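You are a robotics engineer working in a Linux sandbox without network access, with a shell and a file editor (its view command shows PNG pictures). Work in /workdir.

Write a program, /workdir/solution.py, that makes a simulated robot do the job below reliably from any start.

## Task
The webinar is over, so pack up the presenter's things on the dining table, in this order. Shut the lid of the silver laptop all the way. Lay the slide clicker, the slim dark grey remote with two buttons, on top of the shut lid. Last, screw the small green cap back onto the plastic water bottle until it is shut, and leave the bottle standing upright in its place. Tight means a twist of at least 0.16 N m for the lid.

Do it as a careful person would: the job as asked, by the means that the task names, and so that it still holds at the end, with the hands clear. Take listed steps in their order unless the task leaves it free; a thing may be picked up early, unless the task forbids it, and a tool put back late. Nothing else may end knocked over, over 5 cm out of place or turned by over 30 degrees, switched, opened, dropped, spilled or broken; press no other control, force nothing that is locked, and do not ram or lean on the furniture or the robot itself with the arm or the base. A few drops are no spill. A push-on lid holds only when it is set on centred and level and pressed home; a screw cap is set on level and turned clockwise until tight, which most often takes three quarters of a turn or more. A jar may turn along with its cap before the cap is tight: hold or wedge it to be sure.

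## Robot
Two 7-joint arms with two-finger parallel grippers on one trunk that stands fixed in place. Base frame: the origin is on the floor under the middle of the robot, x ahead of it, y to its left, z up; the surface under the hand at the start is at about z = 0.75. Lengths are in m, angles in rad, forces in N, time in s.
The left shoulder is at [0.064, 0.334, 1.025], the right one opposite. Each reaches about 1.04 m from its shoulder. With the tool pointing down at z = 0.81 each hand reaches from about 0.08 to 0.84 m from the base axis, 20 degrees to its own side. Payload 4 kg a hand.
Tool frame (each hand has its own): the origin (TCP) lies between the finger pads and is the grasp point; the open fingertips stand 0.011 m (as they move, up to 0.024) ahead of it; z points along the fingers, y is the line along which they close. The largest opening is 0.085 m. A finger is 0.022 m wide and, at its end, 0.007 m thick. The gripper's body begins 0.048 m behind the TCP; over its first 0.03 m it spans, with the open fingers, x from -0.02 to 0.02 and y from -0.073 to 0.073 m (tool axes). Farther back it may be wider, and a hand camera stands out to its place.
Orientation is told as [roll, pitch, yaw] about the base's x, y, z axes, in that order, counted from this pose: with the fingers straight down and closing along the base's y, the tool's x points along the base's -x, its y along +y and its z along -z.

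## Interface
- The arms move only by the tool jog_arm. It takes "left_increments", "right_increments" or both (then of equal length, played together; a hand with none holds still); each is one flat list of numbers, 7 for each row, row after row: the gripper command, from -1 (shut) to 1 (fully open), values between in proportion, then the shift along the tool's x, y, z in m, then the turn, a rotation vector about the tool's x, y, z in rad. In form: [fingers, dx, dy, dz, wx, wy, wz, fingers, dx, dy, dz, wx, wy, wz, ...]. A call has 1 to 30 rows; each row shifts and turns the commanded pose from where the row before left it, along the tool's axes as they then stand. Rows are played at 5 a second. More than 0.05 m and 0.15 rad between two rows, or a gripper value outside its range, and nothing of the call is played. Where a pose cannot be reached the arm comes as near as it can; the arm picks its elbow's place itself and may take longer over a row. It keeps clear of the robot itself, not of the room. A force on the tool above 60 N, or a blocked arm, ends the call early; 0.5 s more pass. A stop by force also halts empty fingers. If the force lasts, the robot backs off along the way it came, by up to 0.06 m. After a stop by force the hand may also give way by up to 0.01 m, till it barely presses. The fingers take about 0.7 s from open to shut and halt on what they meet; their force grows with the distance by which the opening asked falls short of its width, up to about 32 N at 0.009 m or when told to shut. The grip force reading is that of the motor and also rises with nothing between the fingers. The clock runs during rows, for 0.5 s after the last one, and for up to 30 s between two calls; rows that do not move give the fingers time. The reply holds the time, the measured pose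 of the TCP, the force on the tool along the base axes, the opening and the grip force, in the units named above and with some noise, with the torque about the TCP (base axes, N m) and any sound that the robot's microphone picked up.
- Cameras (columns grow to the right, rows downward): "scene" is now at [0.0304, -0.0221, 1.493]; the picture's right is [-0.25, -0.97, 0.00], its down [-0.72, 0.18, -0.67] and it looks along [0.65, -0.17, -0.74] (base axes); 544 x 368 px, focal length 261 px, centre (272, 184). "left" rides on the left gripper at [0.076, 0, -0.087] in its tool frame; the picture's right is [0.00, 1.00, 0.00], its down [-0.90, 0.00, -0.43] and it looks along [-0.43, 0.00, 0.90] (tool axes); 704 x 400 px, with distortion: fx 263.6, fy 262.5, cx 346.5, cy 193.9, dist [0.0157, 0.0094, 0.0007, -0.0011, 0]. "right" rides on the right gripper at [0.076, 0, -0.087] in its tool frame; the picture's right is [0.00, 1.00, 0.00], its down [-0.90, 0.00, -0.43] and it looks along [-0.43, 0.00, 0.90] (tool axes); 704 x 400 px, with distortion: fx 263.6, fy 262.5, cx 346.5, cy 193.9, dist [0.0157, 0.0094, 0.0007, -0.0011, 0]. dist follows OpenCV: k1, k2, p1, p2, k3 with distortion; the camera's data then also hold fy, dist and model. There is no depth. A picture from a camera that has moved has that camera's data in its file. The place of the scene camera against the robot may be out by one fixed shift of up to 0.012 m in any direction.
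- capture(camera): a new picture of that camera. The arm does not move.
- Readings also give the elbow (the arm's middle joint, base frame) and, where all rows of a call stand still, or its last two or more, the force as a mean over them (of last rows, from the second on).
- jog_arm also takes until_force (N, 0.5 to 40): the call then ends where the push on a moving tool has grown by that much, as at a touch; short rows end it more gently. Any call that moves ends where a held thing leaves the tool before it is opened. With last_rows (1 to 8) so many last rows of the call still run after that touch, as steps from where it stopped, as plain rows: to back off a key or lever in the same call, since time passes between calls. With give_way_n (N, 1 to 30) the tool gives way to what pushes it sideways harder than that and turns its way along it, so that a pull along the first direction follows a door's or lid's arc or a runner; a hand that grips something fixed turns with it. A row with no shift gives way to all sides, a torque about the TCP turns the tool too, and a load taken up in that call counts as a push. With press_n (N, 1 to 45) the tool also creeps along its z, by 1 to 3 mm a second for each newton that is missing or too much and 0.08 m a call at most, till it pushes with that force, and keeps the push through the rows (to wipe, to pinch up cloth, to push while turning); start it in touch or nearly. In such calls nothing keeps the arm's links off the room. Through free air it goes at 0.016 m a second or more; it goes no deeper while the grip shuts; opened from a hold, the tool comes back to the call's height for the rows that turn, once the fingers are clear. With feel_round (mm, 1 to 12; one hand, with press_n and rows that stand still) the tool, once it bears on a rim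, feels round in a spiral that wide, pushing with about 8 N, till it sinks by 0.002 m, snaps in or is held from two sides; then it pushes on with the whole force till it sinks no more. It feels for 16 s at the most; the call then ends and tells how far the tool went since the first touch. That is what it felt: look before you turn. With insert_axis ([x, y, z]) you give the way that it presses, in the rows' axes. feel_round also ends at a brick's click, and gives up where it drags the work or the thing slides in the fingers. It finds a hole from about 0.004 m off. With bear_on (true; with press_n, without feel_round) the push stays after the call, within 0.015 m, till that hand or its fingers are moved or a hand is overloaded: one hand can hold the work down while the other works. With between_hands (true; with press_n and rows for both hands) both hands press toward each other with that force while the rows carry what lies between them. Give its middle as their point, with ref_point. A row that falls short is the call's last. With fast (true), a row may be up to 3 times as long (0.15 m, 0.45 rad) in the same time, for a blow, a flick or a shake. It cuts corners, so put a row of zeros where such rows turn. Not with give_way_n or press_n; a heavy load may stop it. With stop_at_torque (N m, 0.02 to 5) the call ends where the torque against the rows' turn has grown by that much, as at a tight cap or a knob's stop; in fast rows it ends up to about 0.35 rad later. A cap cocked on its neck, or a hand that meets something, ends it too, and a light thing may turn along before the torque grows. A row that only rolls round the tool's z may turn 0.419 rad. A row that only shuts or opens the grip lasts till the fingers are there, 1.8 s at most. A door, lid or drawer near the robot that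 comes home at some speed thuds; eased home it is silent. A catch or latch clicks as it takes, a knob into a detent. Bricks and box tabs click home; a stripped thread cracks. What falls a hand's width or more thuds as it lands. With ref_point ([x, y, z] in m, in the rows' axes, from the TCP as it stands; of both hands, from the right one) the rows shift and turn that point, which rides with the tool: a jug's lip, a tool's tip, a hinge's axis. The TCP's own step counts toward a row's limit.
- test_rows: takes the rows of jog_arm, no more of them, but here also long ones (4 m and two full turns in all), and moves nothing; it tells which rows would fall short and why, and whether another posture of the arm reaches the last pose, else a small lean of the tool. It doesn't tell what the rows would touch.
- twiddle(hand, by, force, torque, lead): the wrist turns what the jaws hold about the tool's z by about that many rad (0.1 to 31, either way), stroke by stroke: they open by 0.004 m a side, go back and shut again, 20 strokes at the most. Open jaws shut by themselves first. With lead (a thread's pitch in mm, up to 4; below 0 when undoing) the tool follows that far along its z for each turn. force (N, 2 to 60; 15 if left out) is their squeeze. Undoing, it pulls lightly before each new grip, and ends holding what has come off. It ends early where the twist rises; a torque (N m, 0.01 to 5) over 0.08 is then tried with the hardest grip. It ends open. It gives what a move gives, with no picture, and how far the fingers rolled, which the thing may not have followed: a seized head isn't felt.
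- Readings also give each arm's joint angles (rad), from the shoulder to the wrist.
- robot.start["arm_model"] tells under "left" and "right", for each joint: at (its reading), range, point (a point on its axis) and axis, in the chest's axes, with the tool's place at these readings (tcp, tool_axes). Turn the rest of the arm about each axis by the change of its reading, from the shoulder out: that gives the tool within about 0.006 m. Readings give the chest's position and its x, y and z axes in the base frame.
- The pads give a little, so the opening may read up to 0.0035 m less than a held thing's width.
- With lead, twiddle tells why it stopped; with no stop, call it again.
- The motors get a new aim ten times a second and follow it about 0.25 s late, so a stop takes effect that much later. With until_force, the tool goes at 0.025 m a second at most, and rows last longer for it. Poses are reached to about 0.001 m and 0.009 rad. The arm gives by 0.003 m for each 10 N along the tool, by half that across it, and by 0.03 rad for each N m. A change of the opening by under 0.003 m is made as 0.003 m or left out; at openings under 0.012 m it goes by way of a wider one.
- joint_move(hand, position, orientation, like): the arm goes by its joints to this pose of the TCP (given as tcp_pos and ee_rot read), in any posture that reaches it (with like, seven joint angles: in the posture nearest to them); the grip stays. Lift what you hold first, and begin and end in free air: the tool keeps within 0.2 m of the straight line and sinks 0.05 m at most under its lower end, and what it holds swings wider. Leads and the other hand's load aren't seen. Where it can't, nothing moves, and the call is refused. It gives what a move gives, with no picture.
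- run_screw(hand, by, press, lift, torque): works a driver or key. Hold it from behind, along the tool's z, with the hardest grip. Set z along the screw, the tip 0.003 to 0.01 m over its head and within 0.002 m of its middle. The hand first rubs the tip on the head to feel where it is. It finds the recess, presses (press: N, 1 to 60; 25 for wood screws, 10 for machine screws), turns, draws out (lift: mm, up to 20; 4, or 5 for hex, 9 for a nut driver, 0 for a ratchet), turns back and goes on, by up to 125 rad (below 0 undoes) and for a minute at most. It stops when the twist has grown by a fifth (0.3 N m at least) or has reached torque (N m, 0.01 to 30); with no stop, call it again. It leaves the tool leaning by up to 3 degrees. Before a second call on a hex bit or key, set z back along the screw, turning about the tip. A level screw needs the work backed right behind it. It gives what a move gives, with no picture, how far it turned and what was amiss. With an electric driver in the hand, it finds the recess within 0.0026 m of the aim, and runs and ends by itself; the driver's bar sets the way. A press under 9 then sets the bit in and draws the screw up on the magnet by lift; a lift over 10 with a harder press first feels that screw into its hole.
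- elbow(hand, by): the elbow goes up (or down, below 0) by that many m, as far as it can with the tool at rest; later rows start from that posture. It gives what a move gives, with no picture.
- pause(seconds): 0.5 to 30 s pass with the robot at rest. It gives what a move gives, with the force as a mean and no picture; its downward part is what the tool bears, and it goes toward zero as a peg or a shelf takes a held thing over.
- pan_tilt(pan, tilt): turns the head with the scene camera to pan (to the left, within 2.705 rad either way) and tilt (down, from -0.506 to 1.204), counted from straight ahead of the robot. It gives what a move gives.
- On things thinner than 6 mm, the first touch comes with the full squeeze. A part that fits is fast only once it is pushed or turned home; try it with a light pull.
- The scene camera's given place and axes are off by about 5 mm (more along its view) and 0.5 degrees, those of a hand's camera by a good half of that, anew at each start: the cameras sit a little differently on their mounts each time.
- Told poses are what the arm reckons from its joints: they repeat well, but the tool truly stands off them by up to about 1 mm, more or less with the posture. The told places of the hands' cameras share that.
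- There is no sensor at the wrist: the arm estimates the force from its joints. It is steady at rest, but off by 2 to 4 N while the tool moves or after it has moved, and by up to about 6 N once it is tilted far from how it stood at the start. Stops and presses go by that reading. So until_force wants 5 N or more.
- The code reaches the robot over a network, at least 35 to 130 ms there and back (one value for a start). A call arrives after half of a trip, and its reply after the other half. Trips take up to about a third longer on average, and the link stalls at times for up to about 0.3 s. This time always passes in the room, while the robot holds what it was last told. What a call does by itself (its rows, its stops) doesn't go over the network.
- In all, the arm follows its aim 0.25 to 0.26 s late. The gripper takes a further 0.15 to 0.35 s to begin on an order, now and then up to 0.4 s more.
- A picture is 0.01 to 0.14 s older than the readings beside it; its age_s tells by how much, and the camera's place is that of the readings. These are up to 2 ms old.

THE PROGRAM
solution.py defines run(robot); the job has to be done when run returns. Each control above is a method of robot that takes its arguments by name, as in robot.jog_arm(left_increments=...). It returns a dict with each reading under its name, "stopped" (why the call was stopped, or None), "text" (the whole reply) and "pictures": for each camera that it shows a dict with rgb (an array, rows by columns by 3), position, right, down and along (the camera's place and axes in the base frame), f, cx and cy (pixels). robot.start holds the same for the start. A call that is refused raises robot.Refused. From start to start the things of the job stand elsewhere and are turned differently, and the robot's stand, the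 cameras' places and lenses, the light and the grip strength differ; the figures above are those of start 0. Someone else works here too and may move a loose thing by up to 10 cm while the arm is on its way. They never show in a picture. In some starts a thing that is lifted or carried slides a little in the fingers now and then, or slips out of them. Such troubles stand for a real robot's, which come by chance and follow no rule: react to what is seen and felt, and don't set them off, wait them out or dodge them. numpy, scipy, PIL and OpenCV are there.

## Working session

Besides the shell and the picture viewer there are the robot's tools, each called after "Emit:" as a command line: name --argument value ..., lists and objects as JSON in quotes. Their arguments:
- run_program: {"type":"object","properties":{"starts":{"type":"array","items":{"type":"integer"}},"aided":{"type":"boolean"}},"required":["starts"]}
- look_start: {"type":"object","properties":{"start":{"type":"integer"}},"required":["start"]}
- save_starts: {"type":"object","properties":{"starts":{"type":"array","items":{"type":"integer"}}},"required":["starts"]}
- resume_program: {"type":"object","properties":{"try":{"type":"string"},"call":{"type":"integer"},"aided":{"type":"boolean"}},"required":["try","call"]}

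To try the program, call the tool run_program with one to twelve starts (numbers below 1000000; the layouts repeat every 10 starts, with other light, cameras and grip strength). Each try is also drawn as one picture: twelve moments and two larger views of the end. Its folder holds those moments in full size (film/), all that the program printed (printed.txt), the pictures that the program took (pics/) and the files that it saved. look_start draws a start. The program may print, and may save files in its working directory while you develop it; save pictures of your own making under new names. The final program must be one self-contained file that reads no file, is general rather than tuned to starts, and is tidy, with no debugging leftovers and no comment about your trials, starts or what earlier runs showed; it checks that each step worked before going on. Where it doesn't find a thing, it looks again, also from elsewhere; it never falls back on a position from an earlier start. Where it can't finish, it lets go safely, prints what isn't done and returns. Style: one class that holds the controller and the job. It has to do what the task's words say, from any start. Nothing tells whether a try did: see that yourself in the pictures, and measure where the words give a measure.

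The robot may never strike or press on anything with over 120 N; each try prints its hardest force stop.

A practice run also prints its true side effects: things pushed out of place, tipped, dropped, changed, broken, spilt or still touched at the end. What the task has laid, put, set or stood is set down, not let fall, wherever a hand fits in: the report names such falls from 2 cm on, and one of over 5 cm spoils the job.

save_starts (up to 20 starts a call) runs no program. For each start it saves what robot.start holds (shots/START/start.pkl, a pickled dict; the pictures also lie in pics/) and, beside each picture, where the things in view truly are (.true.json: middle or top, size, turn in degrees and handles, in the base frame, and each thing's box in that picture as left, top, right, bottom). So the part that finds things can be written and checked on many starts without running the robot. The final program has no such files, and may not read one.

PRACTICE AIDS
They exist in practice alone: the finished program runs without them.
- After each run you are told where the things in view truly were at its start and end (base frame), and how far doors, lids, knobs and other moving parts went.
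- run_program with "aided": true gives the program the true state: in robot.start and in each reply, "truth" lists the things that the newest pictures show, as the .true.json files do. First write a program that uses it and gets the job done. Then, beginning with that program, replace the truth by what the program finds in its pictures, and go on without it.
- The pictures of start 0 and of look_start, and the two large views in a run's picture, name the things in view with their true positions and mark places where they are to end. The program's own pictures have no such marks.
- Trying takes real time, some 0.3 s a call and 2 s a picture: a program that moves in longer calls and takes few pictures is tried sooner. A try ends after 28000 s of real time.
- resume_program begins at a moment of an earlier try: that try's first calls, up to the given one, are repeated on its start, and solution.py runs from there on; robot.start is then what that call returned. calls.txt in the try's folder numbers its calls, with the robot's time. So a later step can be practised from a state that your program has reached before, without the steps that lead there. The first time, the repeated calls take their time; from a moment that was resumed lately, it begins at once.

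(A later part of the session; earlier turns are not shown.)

```bash
cd /workdir && cat src/a_head.py src/b_see.py
```

```text
"""Shut the laptop, lay the slide clicker on it, and screw the cap onto the water bottle."""

from itertools import product

import cv2
import numpy as np
from scipy.ndimage import map_coordinates
from scipy.optimize import minimize
from scipy.spatial.transform import Rotation

# The robot. A tool pose is a position, a yaw and a lean (horizontal direction times angle).
SHOULDER = {"left": np.array([0.06, 0.33, 1.025]), "right": np.array([0.06, -0.33, 1.025])}
OTHER = {"left": "right", "right": "left"}
WRIST_TO_TCP = 0.3095
WRIST_REACH = (0.26, 0.725)
MAX_GAP, FINGER_WIDTH, FINGER_PLAY = 0.085, 0.022, 0.02
UP = np.array([0.0, 0.0, 1.0])
POINTING_DOWN = np.diag([-1.0, 1.0, -1.0])

# The things. Heights count from the table top. A thing's place is x, y and, unless it is round from above, a yaw.
TABLE = 0.75
WORK_AREA = (0.25, 0.86, -0.62, 0.40)
LAPTOP_HALF = (0.176, 0.1215)
DECK_HEIGHT, SHUT_HEIGHT = 0.015, 0.023
HINGE_BACK, HINGE_HEIGHT = 0.118, 0.014
LID_LENGTH, LID_THICKNESS, LID_WIDEST = 0.24, 0.010, np.radians(105)
CLICKER_HALF, CLICKER_HEIGHT = (0.0525, 0.017), 0.018
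CAP_RADIUS, CAP_HEIGHT = 0.016, 0.013
BOTTLE_RADIUS, BOTTLE_HEIGHT = 0.032, 0.213
RING_RADIUS, RING_HEIGHT = 0.0157, 0.202
BAND_HEIGHT, LABEL_HEIGHT = 0.070, 0.097
WIDTH = {"clicker": 2 * CLICKER_HALF[1], "cap": 2 * CAP_RADIUS, "bottle": 2 * BOTTLE_RADIUS}
LEAST_LIKENESS = {"open laptop": 0.72, "shut laptop": 0.72, "clicker": 0.8, "cap": 0.8, "bottle": 0.12, "neck": 0.17}
TIGHT_TWIST = 0.35

# Tilts of the hand about the fingers' closing line; above 0 the camera is on the low side.
GRASP_TILTS = (0.0, 0.25, -0.25, 0.5, -0.5, -0.75)
QUARTER_TURN = (0.68, 0.68 - np.pi / 2)

# Places to look from with a hand's camera: x, y, z and the wrist's swivel.
LOOKOUTS = {"left": [(0.47, 0.25, 1.20, 0.55), (0.45, 0.05, 1.15, 0.8), (0.55, 0.20, 1.14, 1.6), (0.34, 0.20, 1.15, 0.55)],
            "right": [(0.42, -0.30, 1.20, 5.75), (0.52, -0.20, 1.14, 5.5), (0.32, -0.25, 1.15, 5.75), (0.47, -0.48, 1.15, 5.75)]}
ASIDE = {"left": (0.42, 0.36, 1.15, 0.8), "right": (0.30, -0.56, 1.18, 5.6)}


def flat(angle):
    """The horizontal unit vector at this angle."""
    return np.array([np.cos(angle), np.sin(angle), 0.0])


def at_height(xy, z):
    return np.array([xy[0], xy[1], z])


def apart(a, b):
    """Horizontal distance."""
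    return float(np.hypot(a[0] - b[0], a[1] - b[1]))


def wrap(angle, period=2 * np.pi):
    return (angle + period / 2) % period - period / 2


def around(place, reach):
    return (place[0] - reach, place[0] + reach, place[1] - reach, place[1] + reach)


def tips_ahead(gap):
    """How far the fingertips stand ahead of the TCP at this opening."""
    return np.sqrt(0.057 ** 2 - (gap / 2 - 0.006) ** 2) - 0.033


def tip_depth(gap, tilt):
    """How far the fingertips' lowest corner is below the TCP."""
    return tips_ahead(gap) * np.cos(tilt) + FINGER_WIDTH / 2 * abs(np.sin(tilt))


def hand_balls(gap):
    """Balls (x, y, z in the tool's axes and radius) that cover the fingers, the wrist and its cameras."""
    half, tip = gap / 2, tips_ahead(gap)
    balls = [(x, half + 0.003, tip - z, 0.006) for x in (-0.006, 0.006) for z in (0.004, 0.02)]
    balls += [(0, half + 0.006, tip - 0.04, 0.015), (0, half + 0.017, tip - 0.06, 0.018), (0, 0.05, -0.072, 0.022),
              (0, 0.015, -0.065, 0.025), (0.082, 0, -0.1, 0.023), (0.055, 0.028, -0.16, 0.029)]
    balls += [(0, 0, -z, 0.049) for z in (0.12, 0.16, 0.2, 0.24, 0.3)]
    return np.vstack([balls, np.multiply(balls, (1, -1, 1, 1))])


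def tool_axes(yaw, lean=(0.0, 0.0)):
    return (Rotation.from_rotvec([lean[1], -lean[0], 0]) * Rotation.from_rotvec(yaw * UP)).as_matrix() @ POINTING_DOWN


def heading(hand, place):
    """The direction from the shoulder to a place. The wrist can swivel from just past it to nearly a full turn on."""
    return np.arctan2(place[1] - SHOULDER[hand][1], place[0] - SHOULDER[hand][0])


def make_pose(place, yaw, lean=(0.0, 0.0)):
    return np.array([*place, yaw, *lean], float)


def swivelled(hand, place, swivel):
    """The pose that points straight down at a place, with the wrist swivelled this far."""
    return make_pose(place, heading(hand, place) + swivel)


def raised(pose, by):
    return pose + make_pose(by * UP, 0.0)


def tilt_of(pose):
    return float(pose[4:] @ flat(pose[3])[:2])


def grip_pose(spot, yaw, tilt, gap):
    """The tilted pose in which the fingertips just touch the surface, astride a low thing that lies at spot."""
    depth = tip_depth(gap, tilt)
    return make_pose(spot + depth * UP - (depth - 0.012) * np.tan(tilt) * flat(yaw), yaw, tilt * flat(yaw)[:2])


def between(poses, step, turn):
    """Poses along the straight lines through these, in steps of at most this shift and turn."""
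    path = [poses[0]]
    for a, b in zip(poses, poses[1:]):
        count = max(1, int(np.ceil(max(np.linalg.norm((b - a)[:3]) / step, np.linalg.norm((b - a)[3:]) / turn))))
        path.extend(np.linspace(a, b, count + 1)[1:])
    return path


def in_reach(hand, pose):
    wrist = pose[:3] - WRIST_TO_TCP * tool_axes(pose[3], pose[4:])[:, 2]
    return WRIST_REACH[0] < np.linalg.norm(wrist - SHOULDER[hand]) < WRIST_REACH[1]


# ---------------------------------------------------------------- pictures

def project(view, points):
    """Pixel places of base-frame points; points outside the lens's field fall off the picture."""
    offset = np.asarray(points, float) - view["position"]
    depth = np.maximum(offset @ view["along"], 1e-3)
    x = np.clip(offset @ view["right"] / depth, -3, 3)
    y = np.clip(offset @ view["down"] / depth, -3, 3)
    k1, k2, p1, p2, k3 = view.get("dist", np.zeros(5))
    r2 = x * x + y * y
    gain = 1 + r2 * (k1 + r2 * (k2 + r2 * k3))
    u = x * gain + 2 * p1 * x * y + p2 * (r2 + 2 * x * x)
    v = y * gain + 2 * p2 * x * y + p1 * (r2 + 2 * y * y)
    return np.stack([view["cx"] + view["f"] * u, view["cy"] + view.get("fy", view["f"]) * v], -1) - 0.5


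def on_plane(view, pixel, z):
    """The point at height z that a pixel shows."""
    lens = np.array([[view["f"], 0, view["cx"]], [0, view.get("fy", view["f"]), view["cy"]], [0, 0, 1]])
    x, y = cv2.undistortPoints(np.array([[pixel]], float) + 0.5, lens, view.get("dist", np.zeros(5)))[0, 0]
    ray = view["along"] + x * view["right"] + y * view["down"]
    return view["position"] + ray * (z - view["position"][2]) / min(ray[2], -1e-3)


def prepare(picture, tool=None, holding_cap=False):
    """Add layers of brightness and colour and a mask of what the hand leaves in sight; tool is (place, axes, gap)."""
    view = dict(picture)
    rgb = view["rgb"].astype(np.float32)
    smooth = cv2.GaussianBlur(rgb, (0, 0), 0.6)
    balance = np.minimum(np.median((smooth[..., 1:2] + 2) / (smooth + 2), (0, 1)), 1)
    red, green, blue = np.log(smooth * balance + 12).transpose(2, 0, 1)
    view["light"] = np.log(rgb.mean(2) + 25)
    view["dark"] = -view["light"]
    view["green"] = np.clip(green - np.maximum(red, blue), 0, 0.3)
    view["blue"] = 6 * cv2.GaussianBlur(np.log((smooth[..., 2] + 25) / (smooth[..., 0] + 25)), (0, 0), 0.8)
    clear = np.ones(rgb.shape[:2], np.uint8)
    if tool is not None:
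        place, axes, gap = tool
        half, tip = gap / 2, tips_ahead(gap)
        finger = [(x, half + y, tip + z) for x in (-0.012, 0.012) for y, z in ((0, 0), (0.009, 0), (0, -0.075), (0.02, -0.04))]
        links = [(x, half + y, tip + z) for x in (-0.018, 0.018) for y, z in ((0, -0.055), (0.026, -0.048), (0.045, -0.08), (0, -0.1))]
        cap = [(x, y, z) for x, y in ((-0.02, 0), (-0.02, 0.016), (0.012, 0.016), (0.018, 0)) for z in (0.008, 0.028)]
        for part in [finger, links] + [cap] * holding_cap:
            for side in (-1, 1):
                corners = project(view, place + (np.array(part) * (1, side, 1)) @ axes.T)
                cv2.fillConvexPoly(clear, cv2.convexHull(np.rint(corners).astype(np.int32)), 0)
    view["clear"] = cv2.erode(clear, np.ones((7, 7), np.uint8)).astype(np.float32)
    return view


def read(view, layer, points):
    """A layer's values at base-frame points (a grid of them), and where they are in sight."""
    pixels = project(view, points).astype(np.float32)
    values = cv2.remap(view[layer], pixels, None, cv2.INTER_LINEAR, borderMode=cv2.BORDER_REPLICATE)
    return values, cv2.remap(view["clear"], pixels, None, cv2.INTER_LINEAR)


def grid(x0, x1, y0, y1, step):
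    return np.meshgrid(np.arange(x0, x1, step), np.arange(y0, y1, step))


def laid_out(u, v, pose, z):
    """Base-frame points for the coordinates u, v of a thing lying at pose (x, y, yaw)."""
    return at_height(pose, z) + u[..., None] * flat(pose[2]) + v[..., None] * flat(pose[2] + np.pi / 2)


def box(u, v, half_u, half_v, soft):
    return np.clip(0.5 - np.maximum(abs(u) - half_u, abs(v) - half_v) / soft, 0, 1)


def likeness(view, layer, shape, pose, z):
    """Correlation of a shape (u, v and the shade there) with a layer at this pose, less for what is out of sight."""
    u, v, shade = shape
    values, weight = read(view, layer, laid_out(u, v, pose, z))
    seen = weight.mean()
    if seen < 0.3:
        return 0.0
    values = values - np.average(values, weights=weight)
    shade = shade - np.average(shade, weights=weight)
    spread = (np.mean(weight * values ** 2) + 0.002) * np.mean(weight * shade ** 2)
    return float(np.mean(weight * values * shade) / np.sqrt(spread + 1e-9) * min(1.0, 0.25 + seen))


def contrast(view, layer, edge, pose, z, widths):
    """The share of an edge (rows of u, v and the way out) that has higher values inside it than outside."""
    u, v, out_u, out_v = edge.T
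    offsets = np.r_[widths, np.negative(widths)][:, None]
    values, seen = read(view, layer, laid_out(u - offsets * out_u, v - offsets * out_v, pose, z))
    (inside, outside), seen = np.split(values, 2), seen.min(0)
    return float(np.sum(seen * np.tanh((inside - outside) / 0.15).mean(0)) / max(seen.sum(), 0.75 * len(seen)))


def best_fit(score, starts):
    """The highest peak of score near the best of these places or poses, and its height."""
    peaks = []
    for start in sorted(starts, key=score, reverse=True)[:5]:
        simplex = np.vstack([start, start + np.diag((0.003, 0.003, 0.05)[:len(start)])])
        peak = minimize(lambda p: -score(p), start, method="Nelder-Mead",
                        options={"initial_simplex": simplex, "xatol": 1e-4, "fatol": 1e-3})
        peaks.append((peak.x, -peak.fun))
    return max(peaks, key=lambda peak: peak[1], default=(None, 0.0))


def candidates(view, layer, shape, z, area):
    """Poses (x, y, yaw) in area at which a shape correlates well with a layer, seen from above at height z."""
    u, v, shade = shape
    step, margin = u[0, 1] - u[0, 0], np.hypot(u, v).max()
    middle = ((area[0] + area[1]) / 2, (area[2] + area[3]) / 2)
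    half = np.hypot(area[1] - area[0], area[3] - area[2]) / 2 + margin
    xs, ys = grid(-half, half, -half, half, step)
    values, weight = read(view, layer, laid_out(xs, ys, (*middle, 0.0), z))
    if weight.sum() < shade.size / 3:
        return []
    nearby = cv2.blur(values * weight, shade.shape) + 1e-3 * np.average(values, weights=weight)
    values = weight * values + (1 - weight) * nearby / (cv2.blur(weight, shade.shape) + 1e-3)
    values = (values - values.mean()).astype(np.float32)
    shade = (shade - shade.mean()).astype(np.float32)
    poses = []
    for yaw in np.arange(0, 2 * np.pi, np.radians(7.5)):
        turn = cv2.getRotationMatrix2D((half / step, half / step), np.degrees(yaw), 1)
        turned = cv2.warpAffine(values, turn, values.shape)
        fit = cv2.matchTemplate(turned, shade, cv2.TM_CCORR)
        rows, columns = fit.shape
        mean, square = (cv2.blur(a, shade.shape[::-1], anchor=(0, 0))[:rows, :columns] for a in (turned, turned ** 2))
        fit /= np.sqrt(np.maximum(square - mean ** 2, 0) + 0.002)
        a, b = xs[:rows, :columns] - u[0, 0], ys[:rows, :columns] - v[0, 0]
        x = middle[0] + a * np.cos(yaw) - b * np.sin(yaw)
        y = middle[1] + a * np.sin(yaw) + b * np.cos(yaw)
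        fit[(x < area[0]) | (x > area[1]) | (y < area[2]) | (y > area[3])] = -np.inf
        for _ in range(3):
            k = np.unravel_index(np.argmax(fit), fit.shape)
            if fit[k] > 0:
                poses.append((x[k], y[k], yaw))
                fit[np.hypot(x - x[k], y - y[k]) < margin] = -np.inf
    return poses


def match_laptop(view, z, area, shut):
    """The pose in area at which the bright lid, or the deck with its dark keys, fits best, and how well."""
    u, v = grid(-0.2, 0.201, -0.145, 0.146 if shut else 0.111, 0.005)
    shape = u, v, box(u, v, *LAPTOP_HALF, 0.008) - (0.0 if shut else 0.8) * box(u, v - 0.042, 0.141, 0.056, 0.008)
    return best_fit(lambda pose: likeness(view, "light", shape, pose, z), candidates(view, "light", shape, z, area))


def match_clicker(view, z, area, layer):
    """The pose in area at which the clicker's body stands out best in a layer and shows its buttons, and how well."""
    length, width = CLICKER_HALF
    u, v = grid(-0.066, 0.067, -0.03, 0.031, 0.003)
    shape = u, v, box(u, v, length, width, 0.004)
    sides = np.array([(u, side * width, 0, side) for u in np.linspace(-0.045, 0.045, 12) for side in (-1, 1)])
    ends = np.array([(side * length, v, side, 0) for v in np.linspace(-0.01, 0.01, 5) for side in (-1, 1)])
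    buttons = np.array([(u + 0.008 * np.cos(a), 0.008 * np.sin(a), np.cos(a), np.sin(a))
                        for u in (0.005, 0.0295) for a in np.arange(12) * np.pi / 6])

    def score(pose):
        body = [contrast(view, layer, edge, pose, z - 0.005, (0.002, 0.004, 0.006)) for edge in (sides, ends)]
        return 0.4 * body[0] + 0.25 * body[1] + 0.35 * contrast(view, "light", buttons, pose, z + 0.001, (0.002, 0.003))

    return best_fit(score, candidates(view, layer, shape, z - 0.005, area))


def cap_score(view, place, z):
    """How much of a cap's outline is a green edge. It lies flat on a surface at z or, given a yaw, stands on its side."""
    axis, across, rise = (UP, flat(0.0), CAP_HEIGHT / 2) if len(place) == 2 else (flat(place[2]), UP, CAP_RADIUS)
    angles = np.linspace(0, 2 * np.pi, 48, endpoint=False)[:, None]
    rim = at_height(place, z + rise) + CAP_RADIUS * (np.cos(angles) * across + np.sin(angles) * np.cross(axis, across))
    rims = project(view, np.vstack([rim + CAP_HEIGHT / 2 * axis, rim - CAP_HEIGHT / 2 * axis]))
    hull = rims[cv2.convexHull(rims.astype(np.float32), returnPoints=False).ravel()] @ (1, 1j)
    run = np.cumsum(abs(hull - np.roll(hull, 1))) + 1e-9
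    outline = np.interp(angles.ravel() / (2 * np.pi) * run[-1], run, hull, period=run[-1])
    ways = np.exp(1j * np.angle(np.roll(outline, -1) - np.roll(outline, 1))) * -1j
    inside, outside = (map_coordinates(view["green"], [edge.imag, edge.real], order=1)
                       for edge in (outline - 1.5 * ways, outline + 2.5 * ways))
    return float(np.mean(np.tanh((inside - outside) / 0.12)))


def match_cap(view, z, area):
    """The place in area, on a surface at z, of the green patch that is most like a cap, and how like."""
    _, labels, stats, _ = cv2.connectedComponentsWithStats((view["green"] > 0.1).astype(np.uint8))
    lying, standing = [np.array([area[0] + area[1], area[2] + area[3]]) / 2], []
    for label in np.flatnonzero(stats[1:, cv2.CC_STAT_AREA] >= 20) + 1:
        pixel = cv2.convexHull(cv2.findNonZero((labels == label).astype(np.uint8)))[:, 0].mean(0)
        low, high = (on_plane(view, pixel, z + rise)[:2] for rise in (CAP_HEIGHT / 2, CAP_RADIUS))
        if area[0] < low[0] < area[1] and area[2] < low[1] < area[3]:
            lying += [low + (a, b) for a in (-0.004, 0, 0.004) for b in (-0.004, 0, 0.004)]
            standing += [np.array([*high, yaw]) for yaw in np.arange(0, np.pi, 0.2)]
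    lying, standing = (best_fit(lambda place: cap_score(view, place, z), places) for places in (lying, standing))
    return max(lying, (standing[0], standing[1] - 0.05), key=lambda fit: fit[1])


def cap_edges(view, centre):
    """The picture's rows of the upper and the lower edge of a cap that is held in the fingers."""
    column, row = np.rint(project(view, centre)).astype(int)
    red, green, blue = view["rgb"][:, column - 8:column + 9].mean(1).T
    slope = np.gradient(cv2.GaussianBlur(green - (red + blue) / 2, (0, 0), 1.0).ravel())
    return row + np.array([np.argmax(slope[row - 45:row - 20]) - 45, np.argmin(slope[row + 20:row + 45]) + 20])


def cap_hollowness(view, top):
    """How much darker than its rim the middle of the cap's upper face is, with white glare taken out."""
    red, green, blue = (view["rgb"].astype(np.float32).transpose(2, 0, 1) / 255) ** 2.2
    matt = np.log(np.maximum(green - (red + blue) / 2, 0) + 0.004) / 2.2
    radius, angle = np.meshgrid(np.linspace(0, CAP_RADIUS, 33), np.linspace(0, 2 * np.pi, 48, endpoint=False))
    face = laid_out(radius * np.cos(angle), radius * np.sin(angle), (*top[:2], 0.0), top[2])
    shades, _ = read({**view, "matt": matt}, "matt", face)
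    return float(np.median(shades[:, radius[0] > 0.0132].max(1)) - shades[radius < 0.0108].mean())


def ring_score(view, x, y, table):
    """How plainly the near arc of the neck's green ring shows round each place of a grid."""
    facing = np.arctan2(view["position"][1] - y, view["position"][0] - x)
    centre = np.stack([x, y, np.full_like(x, table + RING_HEIGHT)], -1)
    thirds = np.zeros((3,) + x.shape)
    for k, turn in enumerate(np.linspace(-1.75, 1.75, 18)):
        way = np.stack([np.cos(facing + turn), np.sin(facing + turn), 0 * x], -1)
        on, seen = read(view, "green", centre + RING_RADIUS * way)
        inside, outside = (read(view, "green", centre + (RING_RADIUS + r) * way)[0] for r in (-0.007, 0.007))
        thirds[k // 6] += seen * (np.sqrt(on) - np.sqrt((inside + outside) / 2)) / 6
    return (thirds.mean(0) + thirds.min(0)) / 2


def label_score(view, x, y, table):
    """How plainly the label, white over a green band, shows on a bottle at each place of a grid."""
    facing = np.arctan2(view["position"][1] - y, view["position"][0] - x)
    band, white = np.zeros(x.shape), np.zeros(x.shape)
    for turn in np.linspace(-1.0, 1.0, 7):
        wall = np.stack([x + BOTTLE_RADIUS * np.cos(facing + turn), y + BOTTLE_RADIUS * np.sin(facing + turn), 0 * x + table], -1)
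        on, seen = read(view, "green", wall + BAND_HEIGHT * UP)
        above, below = (read(view, "green", wall + h * UP)[0] for h in (LABEL_HEIGHT, BAND_HEIGHT - 0.025))
        band += seen * (np.sqrt(on) - np.sqrt((above + below) / 2)) / 7
        white += seen * (read(view, "light", wall + LABEL_HEIGHT * UP)[0] - read(view, "light", wall + BAND_HEIGHT * UP)[0]) / 7
    return np.minimum(band, white + 0.1)


def match_bottle(views, table, area):
    """The place in area where ring and label agree best over the views, and how well."""
    x, y = grid(*area, 0.003)
    ring = sum(np.maximum(ring_score(view, x, y, table), 0) for view in views)
    label = sum(np.maximum(label_score(view, x, y, table), 0) for view in views)
    score = np.sqrt(ring * cv2.dilate(label, np.ones((3, 3), np.uint8)))
    k = np.unravel_index(np.argmax(score), score.shape)
    return np.array([x[k], y[k]]), float(score[k])


def match_ring(view, table, area):
    """The neck's place in area, finely, from a close view of its ring, and how plainly that shows."""
    x, y = grid(*area, 0.00025)
    plainly_green = {**view, "green": np.maximum(view["green"] - 0.06, 0)}
    score = cv2.GaussianBlur(ring_score(plainly_green, x, y, table), (0, 0), 3)
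    k = np.unravel_index(np.argmax(score), score.shape)
    return np.array([x[k], y[k]]), float(score[k])
```

View /workdir/v/a.png

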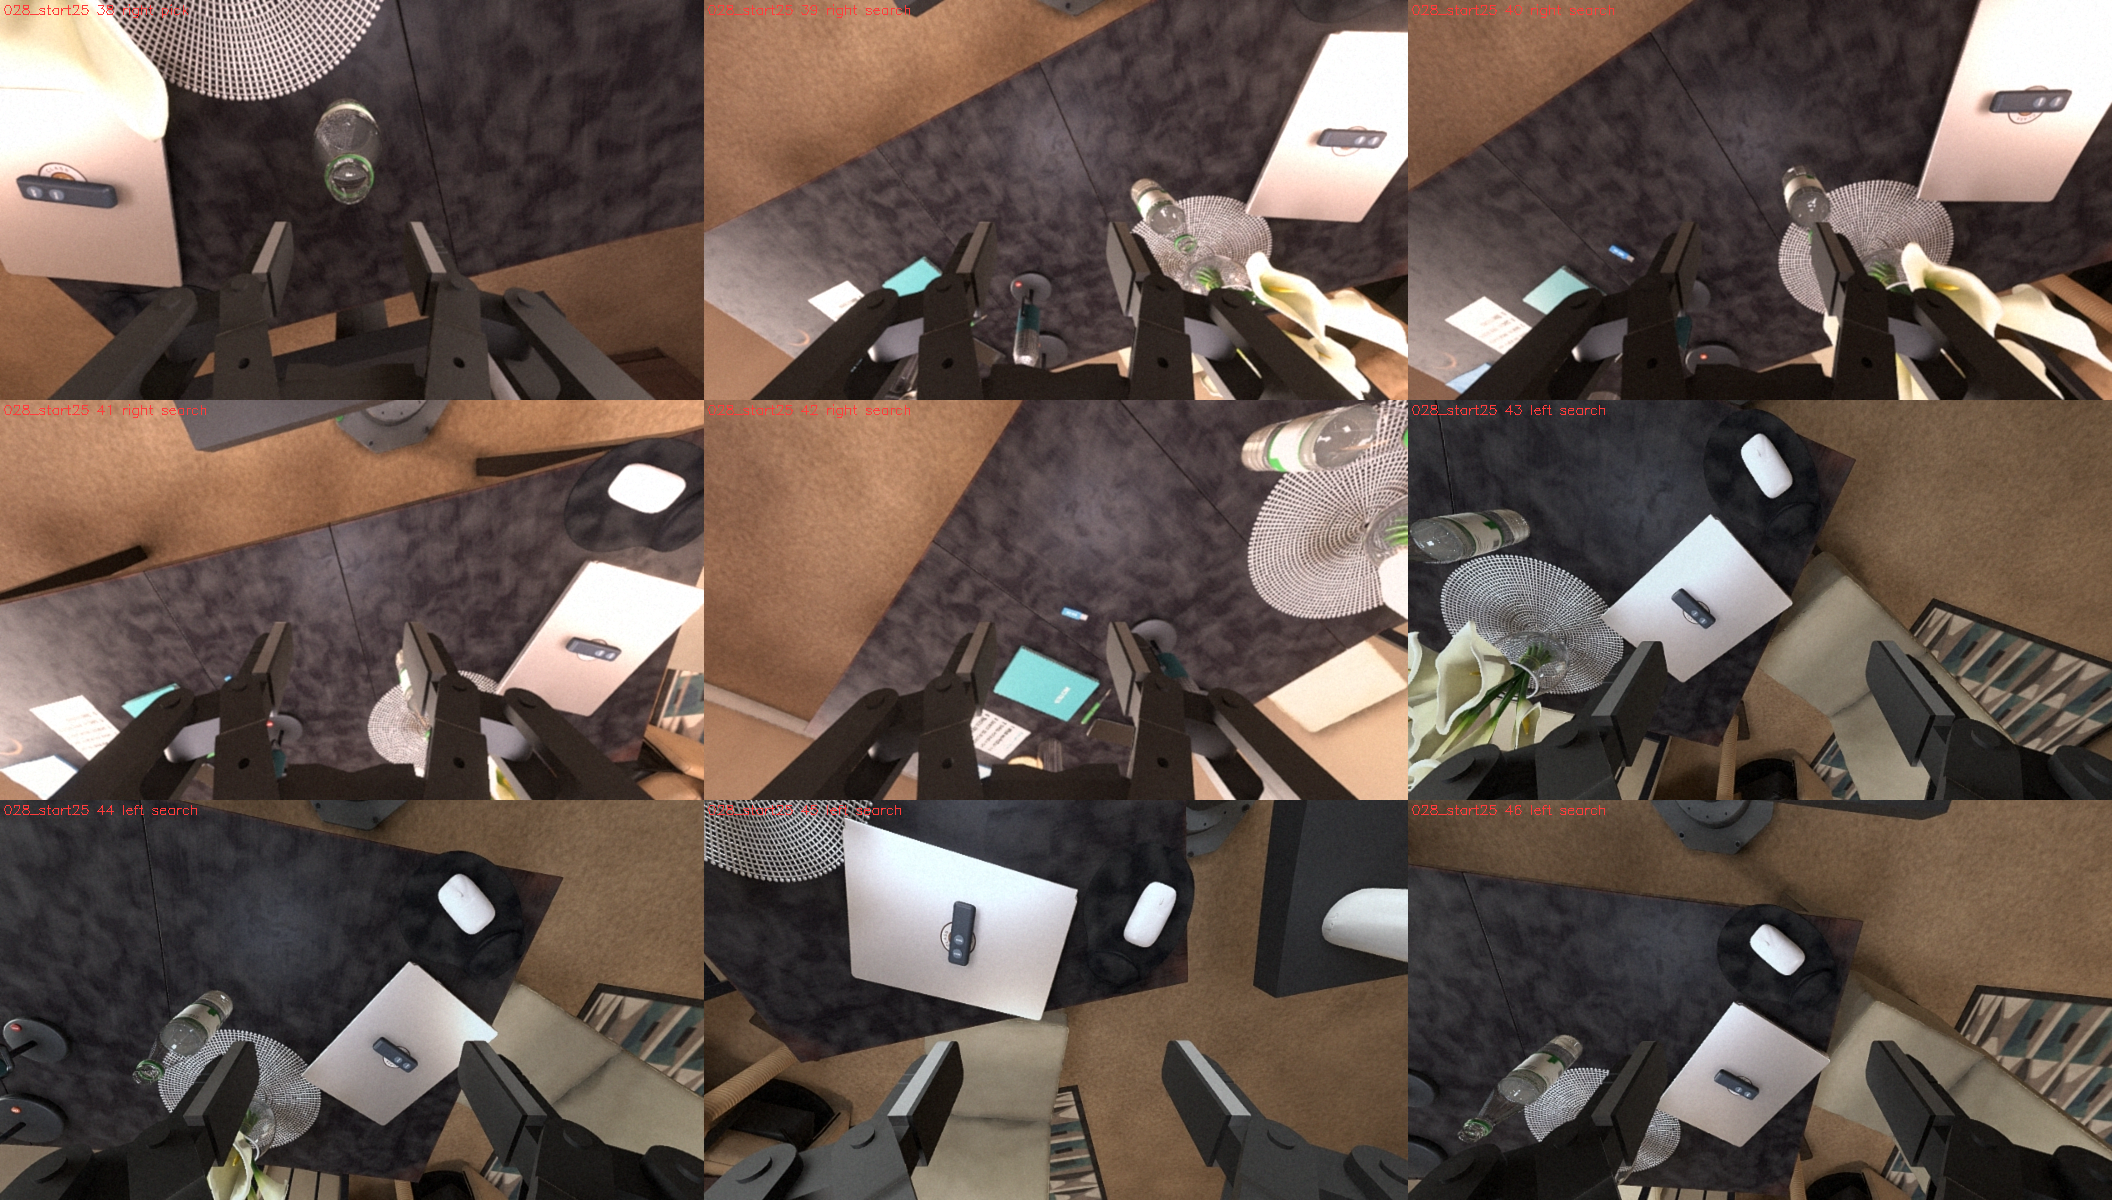

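```bash
cd /workdir && sed -n 1,360p src/c_job.py
```

```text
# ---------------------------------------------------------------- the controller and the job

class Packer:
    """Drives the two arms through the job. A step that goes wrong raises RuntimeError and is tried again."""

    def __init__(self, robot):
        self.robot = robot
        self.now = robot.start
        self.asked_gap = {"left": MAX_GAP, "right": MAX_GAP}
        self.held = {"left": None, "right": None}
        self.table = TABLE
        self.near_side = WORK_AREA[0]
        self.where = {}
        self.lid_shut = False
        self.cap_tight = False
        self.grip_height = 0.0
        self.load = np.zeros((1, 4))
        self.cap_in_grip = None

    # ------------------------------------------------------------ moving

    def tool(self, hand):
        """The tool's place, its axes and the opening."""
        axes = Rotation.from_euler("xyz", self.now[f"{hand}_ee_rot"]).as_matrix() @ POINTING_DOWN
        return np.array(self.now[f"{hand}_tcp_pos"]), axes, self.now[f"{hand}_finger_gap"]

    def pose(self, hand):
        """The tool's pose, with the yaw counted the way the wrist is wound."""
        place, axes, _ = self.tool(hand)
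        aside = np.hypot(*axes[:2, 2])
        lean = axes[:2, 2] / max(aside, 1e-9) * np.arctan2(aside, -axes[2, 2])
        rolled = tool_axes(0.0, lean).T @ axes
        wrist = self.now[f"{hand}_joint angles"][6] * (1 if hand == "right" else -1)
        wound = heading(hand, place) + np.pi + wrist
        return make_pose(place, wound + wrap(-np.arctan2(rolled[1, 0], rolled[0, 0]) - wound), lean)

    def play(self, hand, steps, **options):
        """Play steps (shift and turn in the tool's axes); tell whether they were stopped."""
        command = 2 * self.asked_gap[hand] / MAX_GAP - 1
        for first in range(0, len(steps), 30):
            rows = [float(value) for step in steps[first:first + 30] for value in (command, *step)]
            self.now = self.robot.jog_arm(**{f"{hand}_increments": rows}, **options)
            self.check_grips()
            if self.now["stopped"] or "out of reach" in self.now["text"]:
                return bool(self.now["stopped"])
        return False

    def check_grips(self):
        for hand, name in self.held.items():
            if name and self.tool(hand)[2] < WIDTH[name] - 0.008:
                self.held[hand] = None
                if name != "bottle":
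                    del self.where[name]
                raise RuntimeError(f"the {name} slipped out of the fingers")

    def follow(self, hand, poses, step=0.04, turn=0.12, **options):
        """Go through the poses in straight lines. With a stop among the options, tell whether it came."""
        path = between([self.pose(hand), *poses], step, turn)
        axes = [tool_axes(pose[3], pose[4:]) for pose in path]
        steps = [(*(axes[k].T @ (path[k + 1] - path[k])[:3]), *Rotation.from_matrix(axes[k].T @ axes[k + 1]).as_rotvec())
                 for k in range(len(path) - 1)]
        stopped = self.play(hand, steps, **options)
        if stopped and options:
            return True
        miss = self.pose(hand) - path[-1]
        if np.linalg.norm(miss[:3]) > 0.012 or np.linalg.norm(miss[3:]) > 0.1:
            raise RuntimeError(f"the {hand} hand did not get there ({self.now['stopped'] or 'out of reach'})")
        return False

    def to_height(self, hand, z, step=0.02):
        """Go straight up or down, but no higher than the arm reaches."""
        pose = self.pose(hand)
        start, pose[2] = pose[2], z
        while pose[2] > start and not in_reach(hand, pose):
            pose[2] -= 0.005
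        self.follow(hand, [pose], step)

    def touch_down(self, hand, lowest, force=6.0, step=0.0025):
        """Go straight down till something is felt; give the TCP's height there, or None."""
        count = max(1, int(np.ceil((self.tool(hand)[0][2] - lowest) / step)))
        down = (*(self.tool(hand)[1].T @ (-step * UP)), 0, 0, 0)
        return self.tool(hand)[0][2] if self.play(hand, [down] * count, until_force=force) else None

    def fingers(self, hand, gap):
        self.asked_gap[hand] = gap
        self.play(hand, [np.zeros(6)])

    def grasp(self, hand, name):
        """Shut the fingers on a thing; the open bottle is squeezed no harder than it takes to hold it firmly."""
        for gap in WIDTH[name] - np.array([0.005, 0.008, 0.011]) if name == "bottle" else [0.0]:
            self.fingers(hand, gap)
            if self.now[f"{hand}_gripper_force"] > 10:
                break
        if abs(self.tool(hand)[2] - WIDTH[name] + 0.001) > 0.0035 or self.now[f"{hand}_gripper_force"] < 5:
            self.release(hand, name)
            raise RuntimeError(f"the fingers did not close squarely on the {name}")
        self.held[hand] = name

    def release(self, hand, name):
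        self.held[hand] = None
        self.fingers(hand, min(WIDTH[name] + FINGER_PLAY, MAX_GAP))

    def height(self, name):
        if name == "cap":
            return 2 * CAP_RADIUS if len(self.where[name]) == 3 else CAP_HEIGHT
        return CLICKER_HEIGHT

    def clearance(self, poses, balls, names):
        """For each pose, the least distance from balls that ride with the tool to the named things."""
        centres = np.array([pose[:3] + balls[:, :3] @ tool_axes(pose[3], pose[4:]).T for pose in poses])
        least = np.ones(len(poses))
        for name in set(names) & set(self.where):
            place = (*self.where[name], 0.0)
            if name == "bottle":
                blocks = [((0, 0), BOTTLE_RADIUS, 0.17), ((0, 0), 0.018, BOTTLE_HEIGHT + 0.005)]
            elif name == "laptop":
                blocks = [(LAPTOP_HALF, 0.0, SHUT_HEIGHT)]
            else:
                top = self.surface(place) - self.table + self.height(name)
                blocks = [(CLICKER_HALF, 0.0, top) if name == "clicker" else ((0, 0), CAP_RADIUS, top)]
            offset = centres - at_height(place, self.table)
            for half, rounding, top in blocks:
                u, v = (np.maximum(abs(offset @ flat(place[2] + k * np.pi / 2)) - half[k], 0) for k in (0, 1))
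                distance = np.hypot(np.maximum(np.hypot(u, v) - rounding, 0), np.maximum(offset[..., 2] - top, 0))
                least = np.minimum(least, (distance - balls[:, 3]).min(1))
        return least

    def travel(self, hand, goal):
        """Go to a pose by the shortest way that is in reach and gives the bottle a wide berth."""
        start = self.pose(hand)
        routes = [[goal]]
        for share in (0.0, 0.25, 0.5, 0.75, 1.0):
            for shift in ((-0.07, 0, 0), (-0.14, 0, 0), (0, 0.1, 0), (0, -0.1, 0), (-0.07, 0.07, 0), (0, 0, 0.08), (0, 0, 0.16)):
                routes.append([start + share * (goal - start) + make_pose(shift, 0.0), goal])
        top = max(start[2], goal[2], self.table + BOTTLE_HEIGHT + 0.06)
        routes.append([raised(start, top - start[2]), raised(goal, top - goal[2]), goal])
        balls = hand_balls(max(self.tool(hand)[2], self.asked_gap[hand]))
        if self.held[hand]:
            balls = np.vstack([balls, self.load])

        def room(route):
            return self.clearance(between([start, *route], 0.02, 0.2), balls, ["bottle"])

        def cost(route):
            path = between([start, *route], 0.02, 0.2)
            length = sum(np.linalg.norm((b - a)[:3]) for a, b in zip(path, path[1:]))
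            crowding = np.maximum(0.04 - room(route), 0)
            return length + 50 * crowding.max() + crowding.sum() + sum(not in_reach(hand, pose) for pose in path[1:])

        route = min(routes, key=cost) if np.linalg.norm(goal - start) > 0.02 else [goal]
        if room(route).min() < min(room(route)[0], 0.0) - 0.002:
            raise RuntimeError(f"the {hand} hand has no way round the bottle")
        self.follow(hand, route, step=0.025 if self.held[hand] else 0.04)

    def go_to(self, hand, post):
        self.travel(hand, swivelled(hand, post[:3], post[3]))

    def stand_aside(self, hand):
        if not self.held[hand]:
            self.asked_gap[hand] = MAX_GAP
        if np.linalg.norm(self.tool(hand)[0] - ASIDE[hand][:3]) > 0.02:
            self.go_to(hand, ASIDE[hand])

    # ------------------------------------------------------------ looking

    def look(self, camera):
        self.now = self.robot.pause(seconds=0.5)
        self.check_grips()
        return self.prepared(camera, self.robot.capture(camera=camera)["pictures"][camera])

    def prepared(self, camera, picture):
        if camera == "scene":
            return prepare(picture)
        return prepare(picture, self.tool(camera), self.held[camera] == "cap")

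    def over_laptop(self, place, margin=0.0):
        laptop = self.where["laptop"]
        offset = at_height(place, 0) - at_height(laptop, 0)
        return all(abs(offset @ flat(laptop[2] + k * np.pi / 2)) < LAPTOP_HALF[k] - margin for k in (0, 1))

    def surface(self, place):
        """The height of what a thing at this place lies on."""
        return self.table + SHUT_HEIGHT * (self.lid_shut and self.over_laptop(place))

    def spot(self, name, views, area=WORK_AREA):
        """Where the views, newest last, show a thing within area, or None."""
        view = views[-1]
        if name == "bottle":
            found = [match_bottle(views, self.table, area)]
        elif name == "neck":
            found = [match_ring(view, self.table, area)]
        elif name == "open laptop":
            found = [match_laptop(view, self.table + DECK_HEIGHT, area, shut=False)]
        elif name == "shut laptop":
            found = [match_laptop(view, self.table + SHUT_HEIGHT, area, shut=True)]
        else:
            found = []
            for rise, layers in ((0.0, ["blue"]), (SHUT_HEIGHT, ["blue", "dark"]))[:1 + self.lid_shut]:
                z = self.table + rise
                if name == "cap":
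                    fits = [match_cap(view, z, area)]
                else:
                    fits = [match_clicker(view, z + CLICKER_HEIGHT, area, layer) for layer in layers]
                found += [fit for fit in fits if fit[0] is not None and abs(self.surface(fit[0]) - z) < 0.01]
        place, score = max(found, key=lambda fit: fit[1], default=(None, 0.0))
        return place if score > LEAST_LIKENESS[name] else None

    def search(self, name, hands, views=()):
        """Find a thing in the views at hand, or else by looking from one place after another."""
        views = list(views)
        for count in range(len(views), 0, -1):
            place = self.spot(name, views[:count])
            if place is not None:
                return place
        for hand in hands:
            self.stand_aside(OTHER[hand])
            for post in LOOKOUTS[hand]:
                self.go_to(hand, post)
                views.append(self.look(hand))
                place = self.spot(name, views)
                if place is not None:
                    return place
        for hand in SHOULDER:
            self.stand_aside(hand)
        for pan in (0.0, -0.5, 0.5):
            self.now = self.robot.pan_tilt(pan=pan, tilt=0.85)
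            views.append(self.look("scene"))
            place = self.spot(name, views)
            if place is not None:
                return place
        raise RuntimeError(f"the {name} is not to be seen")

    def survey(self):
        views = {camera: [self.prepared(camera, picture)] for camera, picture in self.robot.start["pictures"].items()}
        for hand in ("right", "left"):
            self.to_height(hand, max(self.tool(hand)[0][2], self.table + 0.4))
            self.go_to(hand, LOOKOUTS[hand][0])
            views[hand].append(self.look(hand))
        self.where["bottle"] = self.search("bottle", ("right", "left"), views["scene"] + views["left"] + views["right"])
        self.where["laptop"] = self.search("open laptop", ("left", "right"), views["left"])
        for name in ("clicker", "cap"):
            self.where[name] = self.search(name, ("right", "left"), views["left"] + views["right"])
        self.near_side = min(place[0] for place in self.where.values()) + 0.02

    # ------------------------------------------------------------ the laptop

    def lid_path(self, laptop, along):
        """Poses for the shut fingers from behind the lid, opened its widest, round to nearly shut."""
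        front = flat(laptop[2] - np.pi / 2)
        hinge = at_height(laptop, self.table + HINGE_HEIGHT) - HINGE_BACK * front + along * flat(laptop[2])
        finger = tips_ahead(0.0) * UP - FINGER_WIDTH / 2 * front
        arc = [hinge + finger + (LID_LENGTH - 0.035) * (np.cos(a) * front + np.sin(a) * UP)
               + LID_THICKNESS * (np.cos(a) * UP - np.sin(a) * front) for a in np.radians([*range(90, 5, -5), 6, 4])]
        behind = arc[0] + (LID_LENGTH * np.cos(LID_WIDEST) - 0.02) * front
        swivels = [(laptop[2] + turn - heading("left", arc[8])) % (2 * np.pi) for turn in (-np.pi / 2, np.pi / 2)]
        yaw = heading("left", arc[8]) + next(s for s in swivels if 0.8 < s < 5.5)
        return [make_pose(place, yaw) for place in (behind + 0.08 * UP, behind, *arc)]

    def shut_laptop(self):
        laptop = self.where["laptop"]
        near_end = np.sign((SHOULDER["left"] - at_height(laptop, 0)) @ flat(laptop[2]))
        paths = [self.lid_path(laptop, near_end * along) for along in (0.08, 0.1, 0.12, 0.14, 0.05, 0.0)]
        paths = [path for path in paths if all(in_reach("left", pose) for pose in path)]
        if not paths:
            raise RuntimeError("the laptop's lid is out of reach")
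        above, behind, *arc = max(paths, key=lambda path: min(0.04, *self.clearance(path[:6], hand_balls(0.0), ["bottle"])))
        self.asked_gap["left"] = 0.0
        self.follow("left", [raised(above, 0.04 * in_reach("left", raised(above, 0.04))), above])
        if self.follow("left", [behind], step=0.005, until_force=8.0):
            self.to_height("left", above[2])
            self.where["laptop"] = self.search("open laptop", ("left", "right"))
            raise RuntimeError("the fingers met something behind the lid")
        self.follow("left", arc, step=0.02)
        shut_at = self.table + SHUT_HEIGHT + tips_ahead(0.0)
        touched = self.touch_down("left", shut_at - 0.012, force=8.0, step=0.002)
        if touched is not None and touched > shut_at + 0.0015:
            touched = self.touch_down("left", shut_at - 0.012, force=14.0, step=0.002)
        self.to_height("left", shut_at + 0.06)
        self.asked_gap["left"] = MAX_GAP
        over = at_height(laptop, self.table + 0.33) - 0.17 * flat(heading("left", laptop))
        self.follow("left", [swivelled("left", over, 0.7)])
        seen = self.spot("shut laptop", [self.look("left")], around(laptop, 0.12))
        if touched is None or abs(touched - shut_at) > 0.004 or seen is None:
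            self.where["laptop"] = laptop if seen is not None else self.search("open laptop", ("left", "right"))
            raise RuntimeError("the lid is not shut")
        self.where["laptop"] = np.array([*seen[:2], laptop[2] + wrap(seen[2] - laptop[2], np.pi)])
        self.lid_shut = True

    # ------------------------------------------------------------ picking up and setting down

    def plan_grasp(self, hand, name, upright, least_room):
        """The pose on the surface under a thing from which the fingers take it with the most room, or None.

        An upright grasp is one to work on with; at the cap it needs room to swivel as well.
        """
        place, now = self.where[name], self.pose(hand)
        balls = hand_balls(WIDTH[name] + FINGER_PLAY)
        if len(place) == 3:
            swivels, sweep = [(place[2] + turn - heading(hand, place)) % (2 * np.pi) for turn in (0, np.pi)], (0.0,)
        else:
            swivels, sweep = np.arange(2.2 if upright else 0.7, 5.8, 0.25), (0.0, 0.8, 1.6) if upright else (0.0,)
        shifts = (0.0, -0.012, 0.012, -0.024, 0.024, -0.036, 0.036) if name == "clicker" else (0.0,)
        options = []
        for swivel, tilt, shift in product(swivels, GRASP_TILTS[:1] if upright else GRASP_TILTS, shifts):
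            yaw = heading(hand, place) + swivel
            spot = at_height(place, self.table) + shift * flat(yaw)
            on_lid = self.over_laptop(spot, 0.005)
            pose = grip_pose(spot + on_lid * SHUT_HEIGHT * UP, yaw, tilt, WIDTH[name])
            if 0.5 + abs(tilt) / 2 < swivel < 5.8 - abs(tilt) / 2 and in_reach(hand, pose) and in_reach(hand, raised(pose, 0.1)):
                others = {"bottle", "cap", "clicker", "laptop"} - {name, "laptop" if on_lid else name}
                room = self.clearance([pose - make_pose((0, 0, 0), turn) for turn in sweep], balls, others).min()
                effort = 0.1 * abs(shift) + 0.004 * abs(tilt) + 0.001 * np.linalg.norm((pose - now)[3:])
                if room > least_room:
                    options.append((min(room, 0.02) + 0.01 * on_lid - effort, pose))
        return max(options, key=lambda option: option[0], default=(0.0, None))[1]

    def look_again(self, hand, name):
        """Note where a thing is now and tell how far that is from where it was; None if it is not seen."""
        old = self.where[name]
        new = self.spot(name, [self.look(hand)], around(old, 0.13))
        if new is None:
            return None
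        self.where[name] = new
        if len(new) != len(old):
            return max(apart(old, new), 0.01)
        return apart(old, new) + (0.05 * abs(wrap(new[2] - old[2], np.pi)) if len(new) == 3 else 0.0)

    def pick(self, hand, name, upright):
        """Take a thing from above, after a far and a close look. Tell whether there was reach and room for it.

        Where the close look fails, a second far look that shows the thing at rest stands in for it.
        """
        looks, unseen_close, least_room = 0, False, 0.01 if upright else 0.002
        for _ in range(14):
            if name not in self.where:
                self.where[name] = self.search(name, (hand, OTHER[hand]), [self.look(hand)])
            grasp = self.plan_grasp(hand, name, upright, least_room)
            if grasp is None:
                return False
            self.stand_aside(OTHER[hand])
            self.asked_gap[hand] = WIDTH[name] + FINGER_PLAY
            self.travel(hand, raised(grasp, self.height(name) + 0.012 if looks else 0.1))
            if looks == 2:
                if self.take(hand, name):
                    return True
                least_room += 0.005
            moved = self.look_again(hand, name) if looks < 2 else None
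            if moved is not None and moved < (0.008 if looks or unseen_close else 0.025):
                looks += 1 + unseen_close
                continue
            if moved is None and not looks:
                del self.where[name]
            self.to_height(hand, grasp[2] + 0.1)
            looks, unseen_close = 0, moved is None and looks == 1
        raise RuntimeError(f"the fingers found no way round the {name}")

    def take(self, hand, name):
        """Lower the open fingers astride a thing and close them on it. Tell whether they got down to the surface."""
        place, tilt, expected = self.where[name], tilt_of(self.pose(hand)), self.surface(self.pose(hand))
        depth = tip_depth(self.asked_gap[hand], tilt)
```

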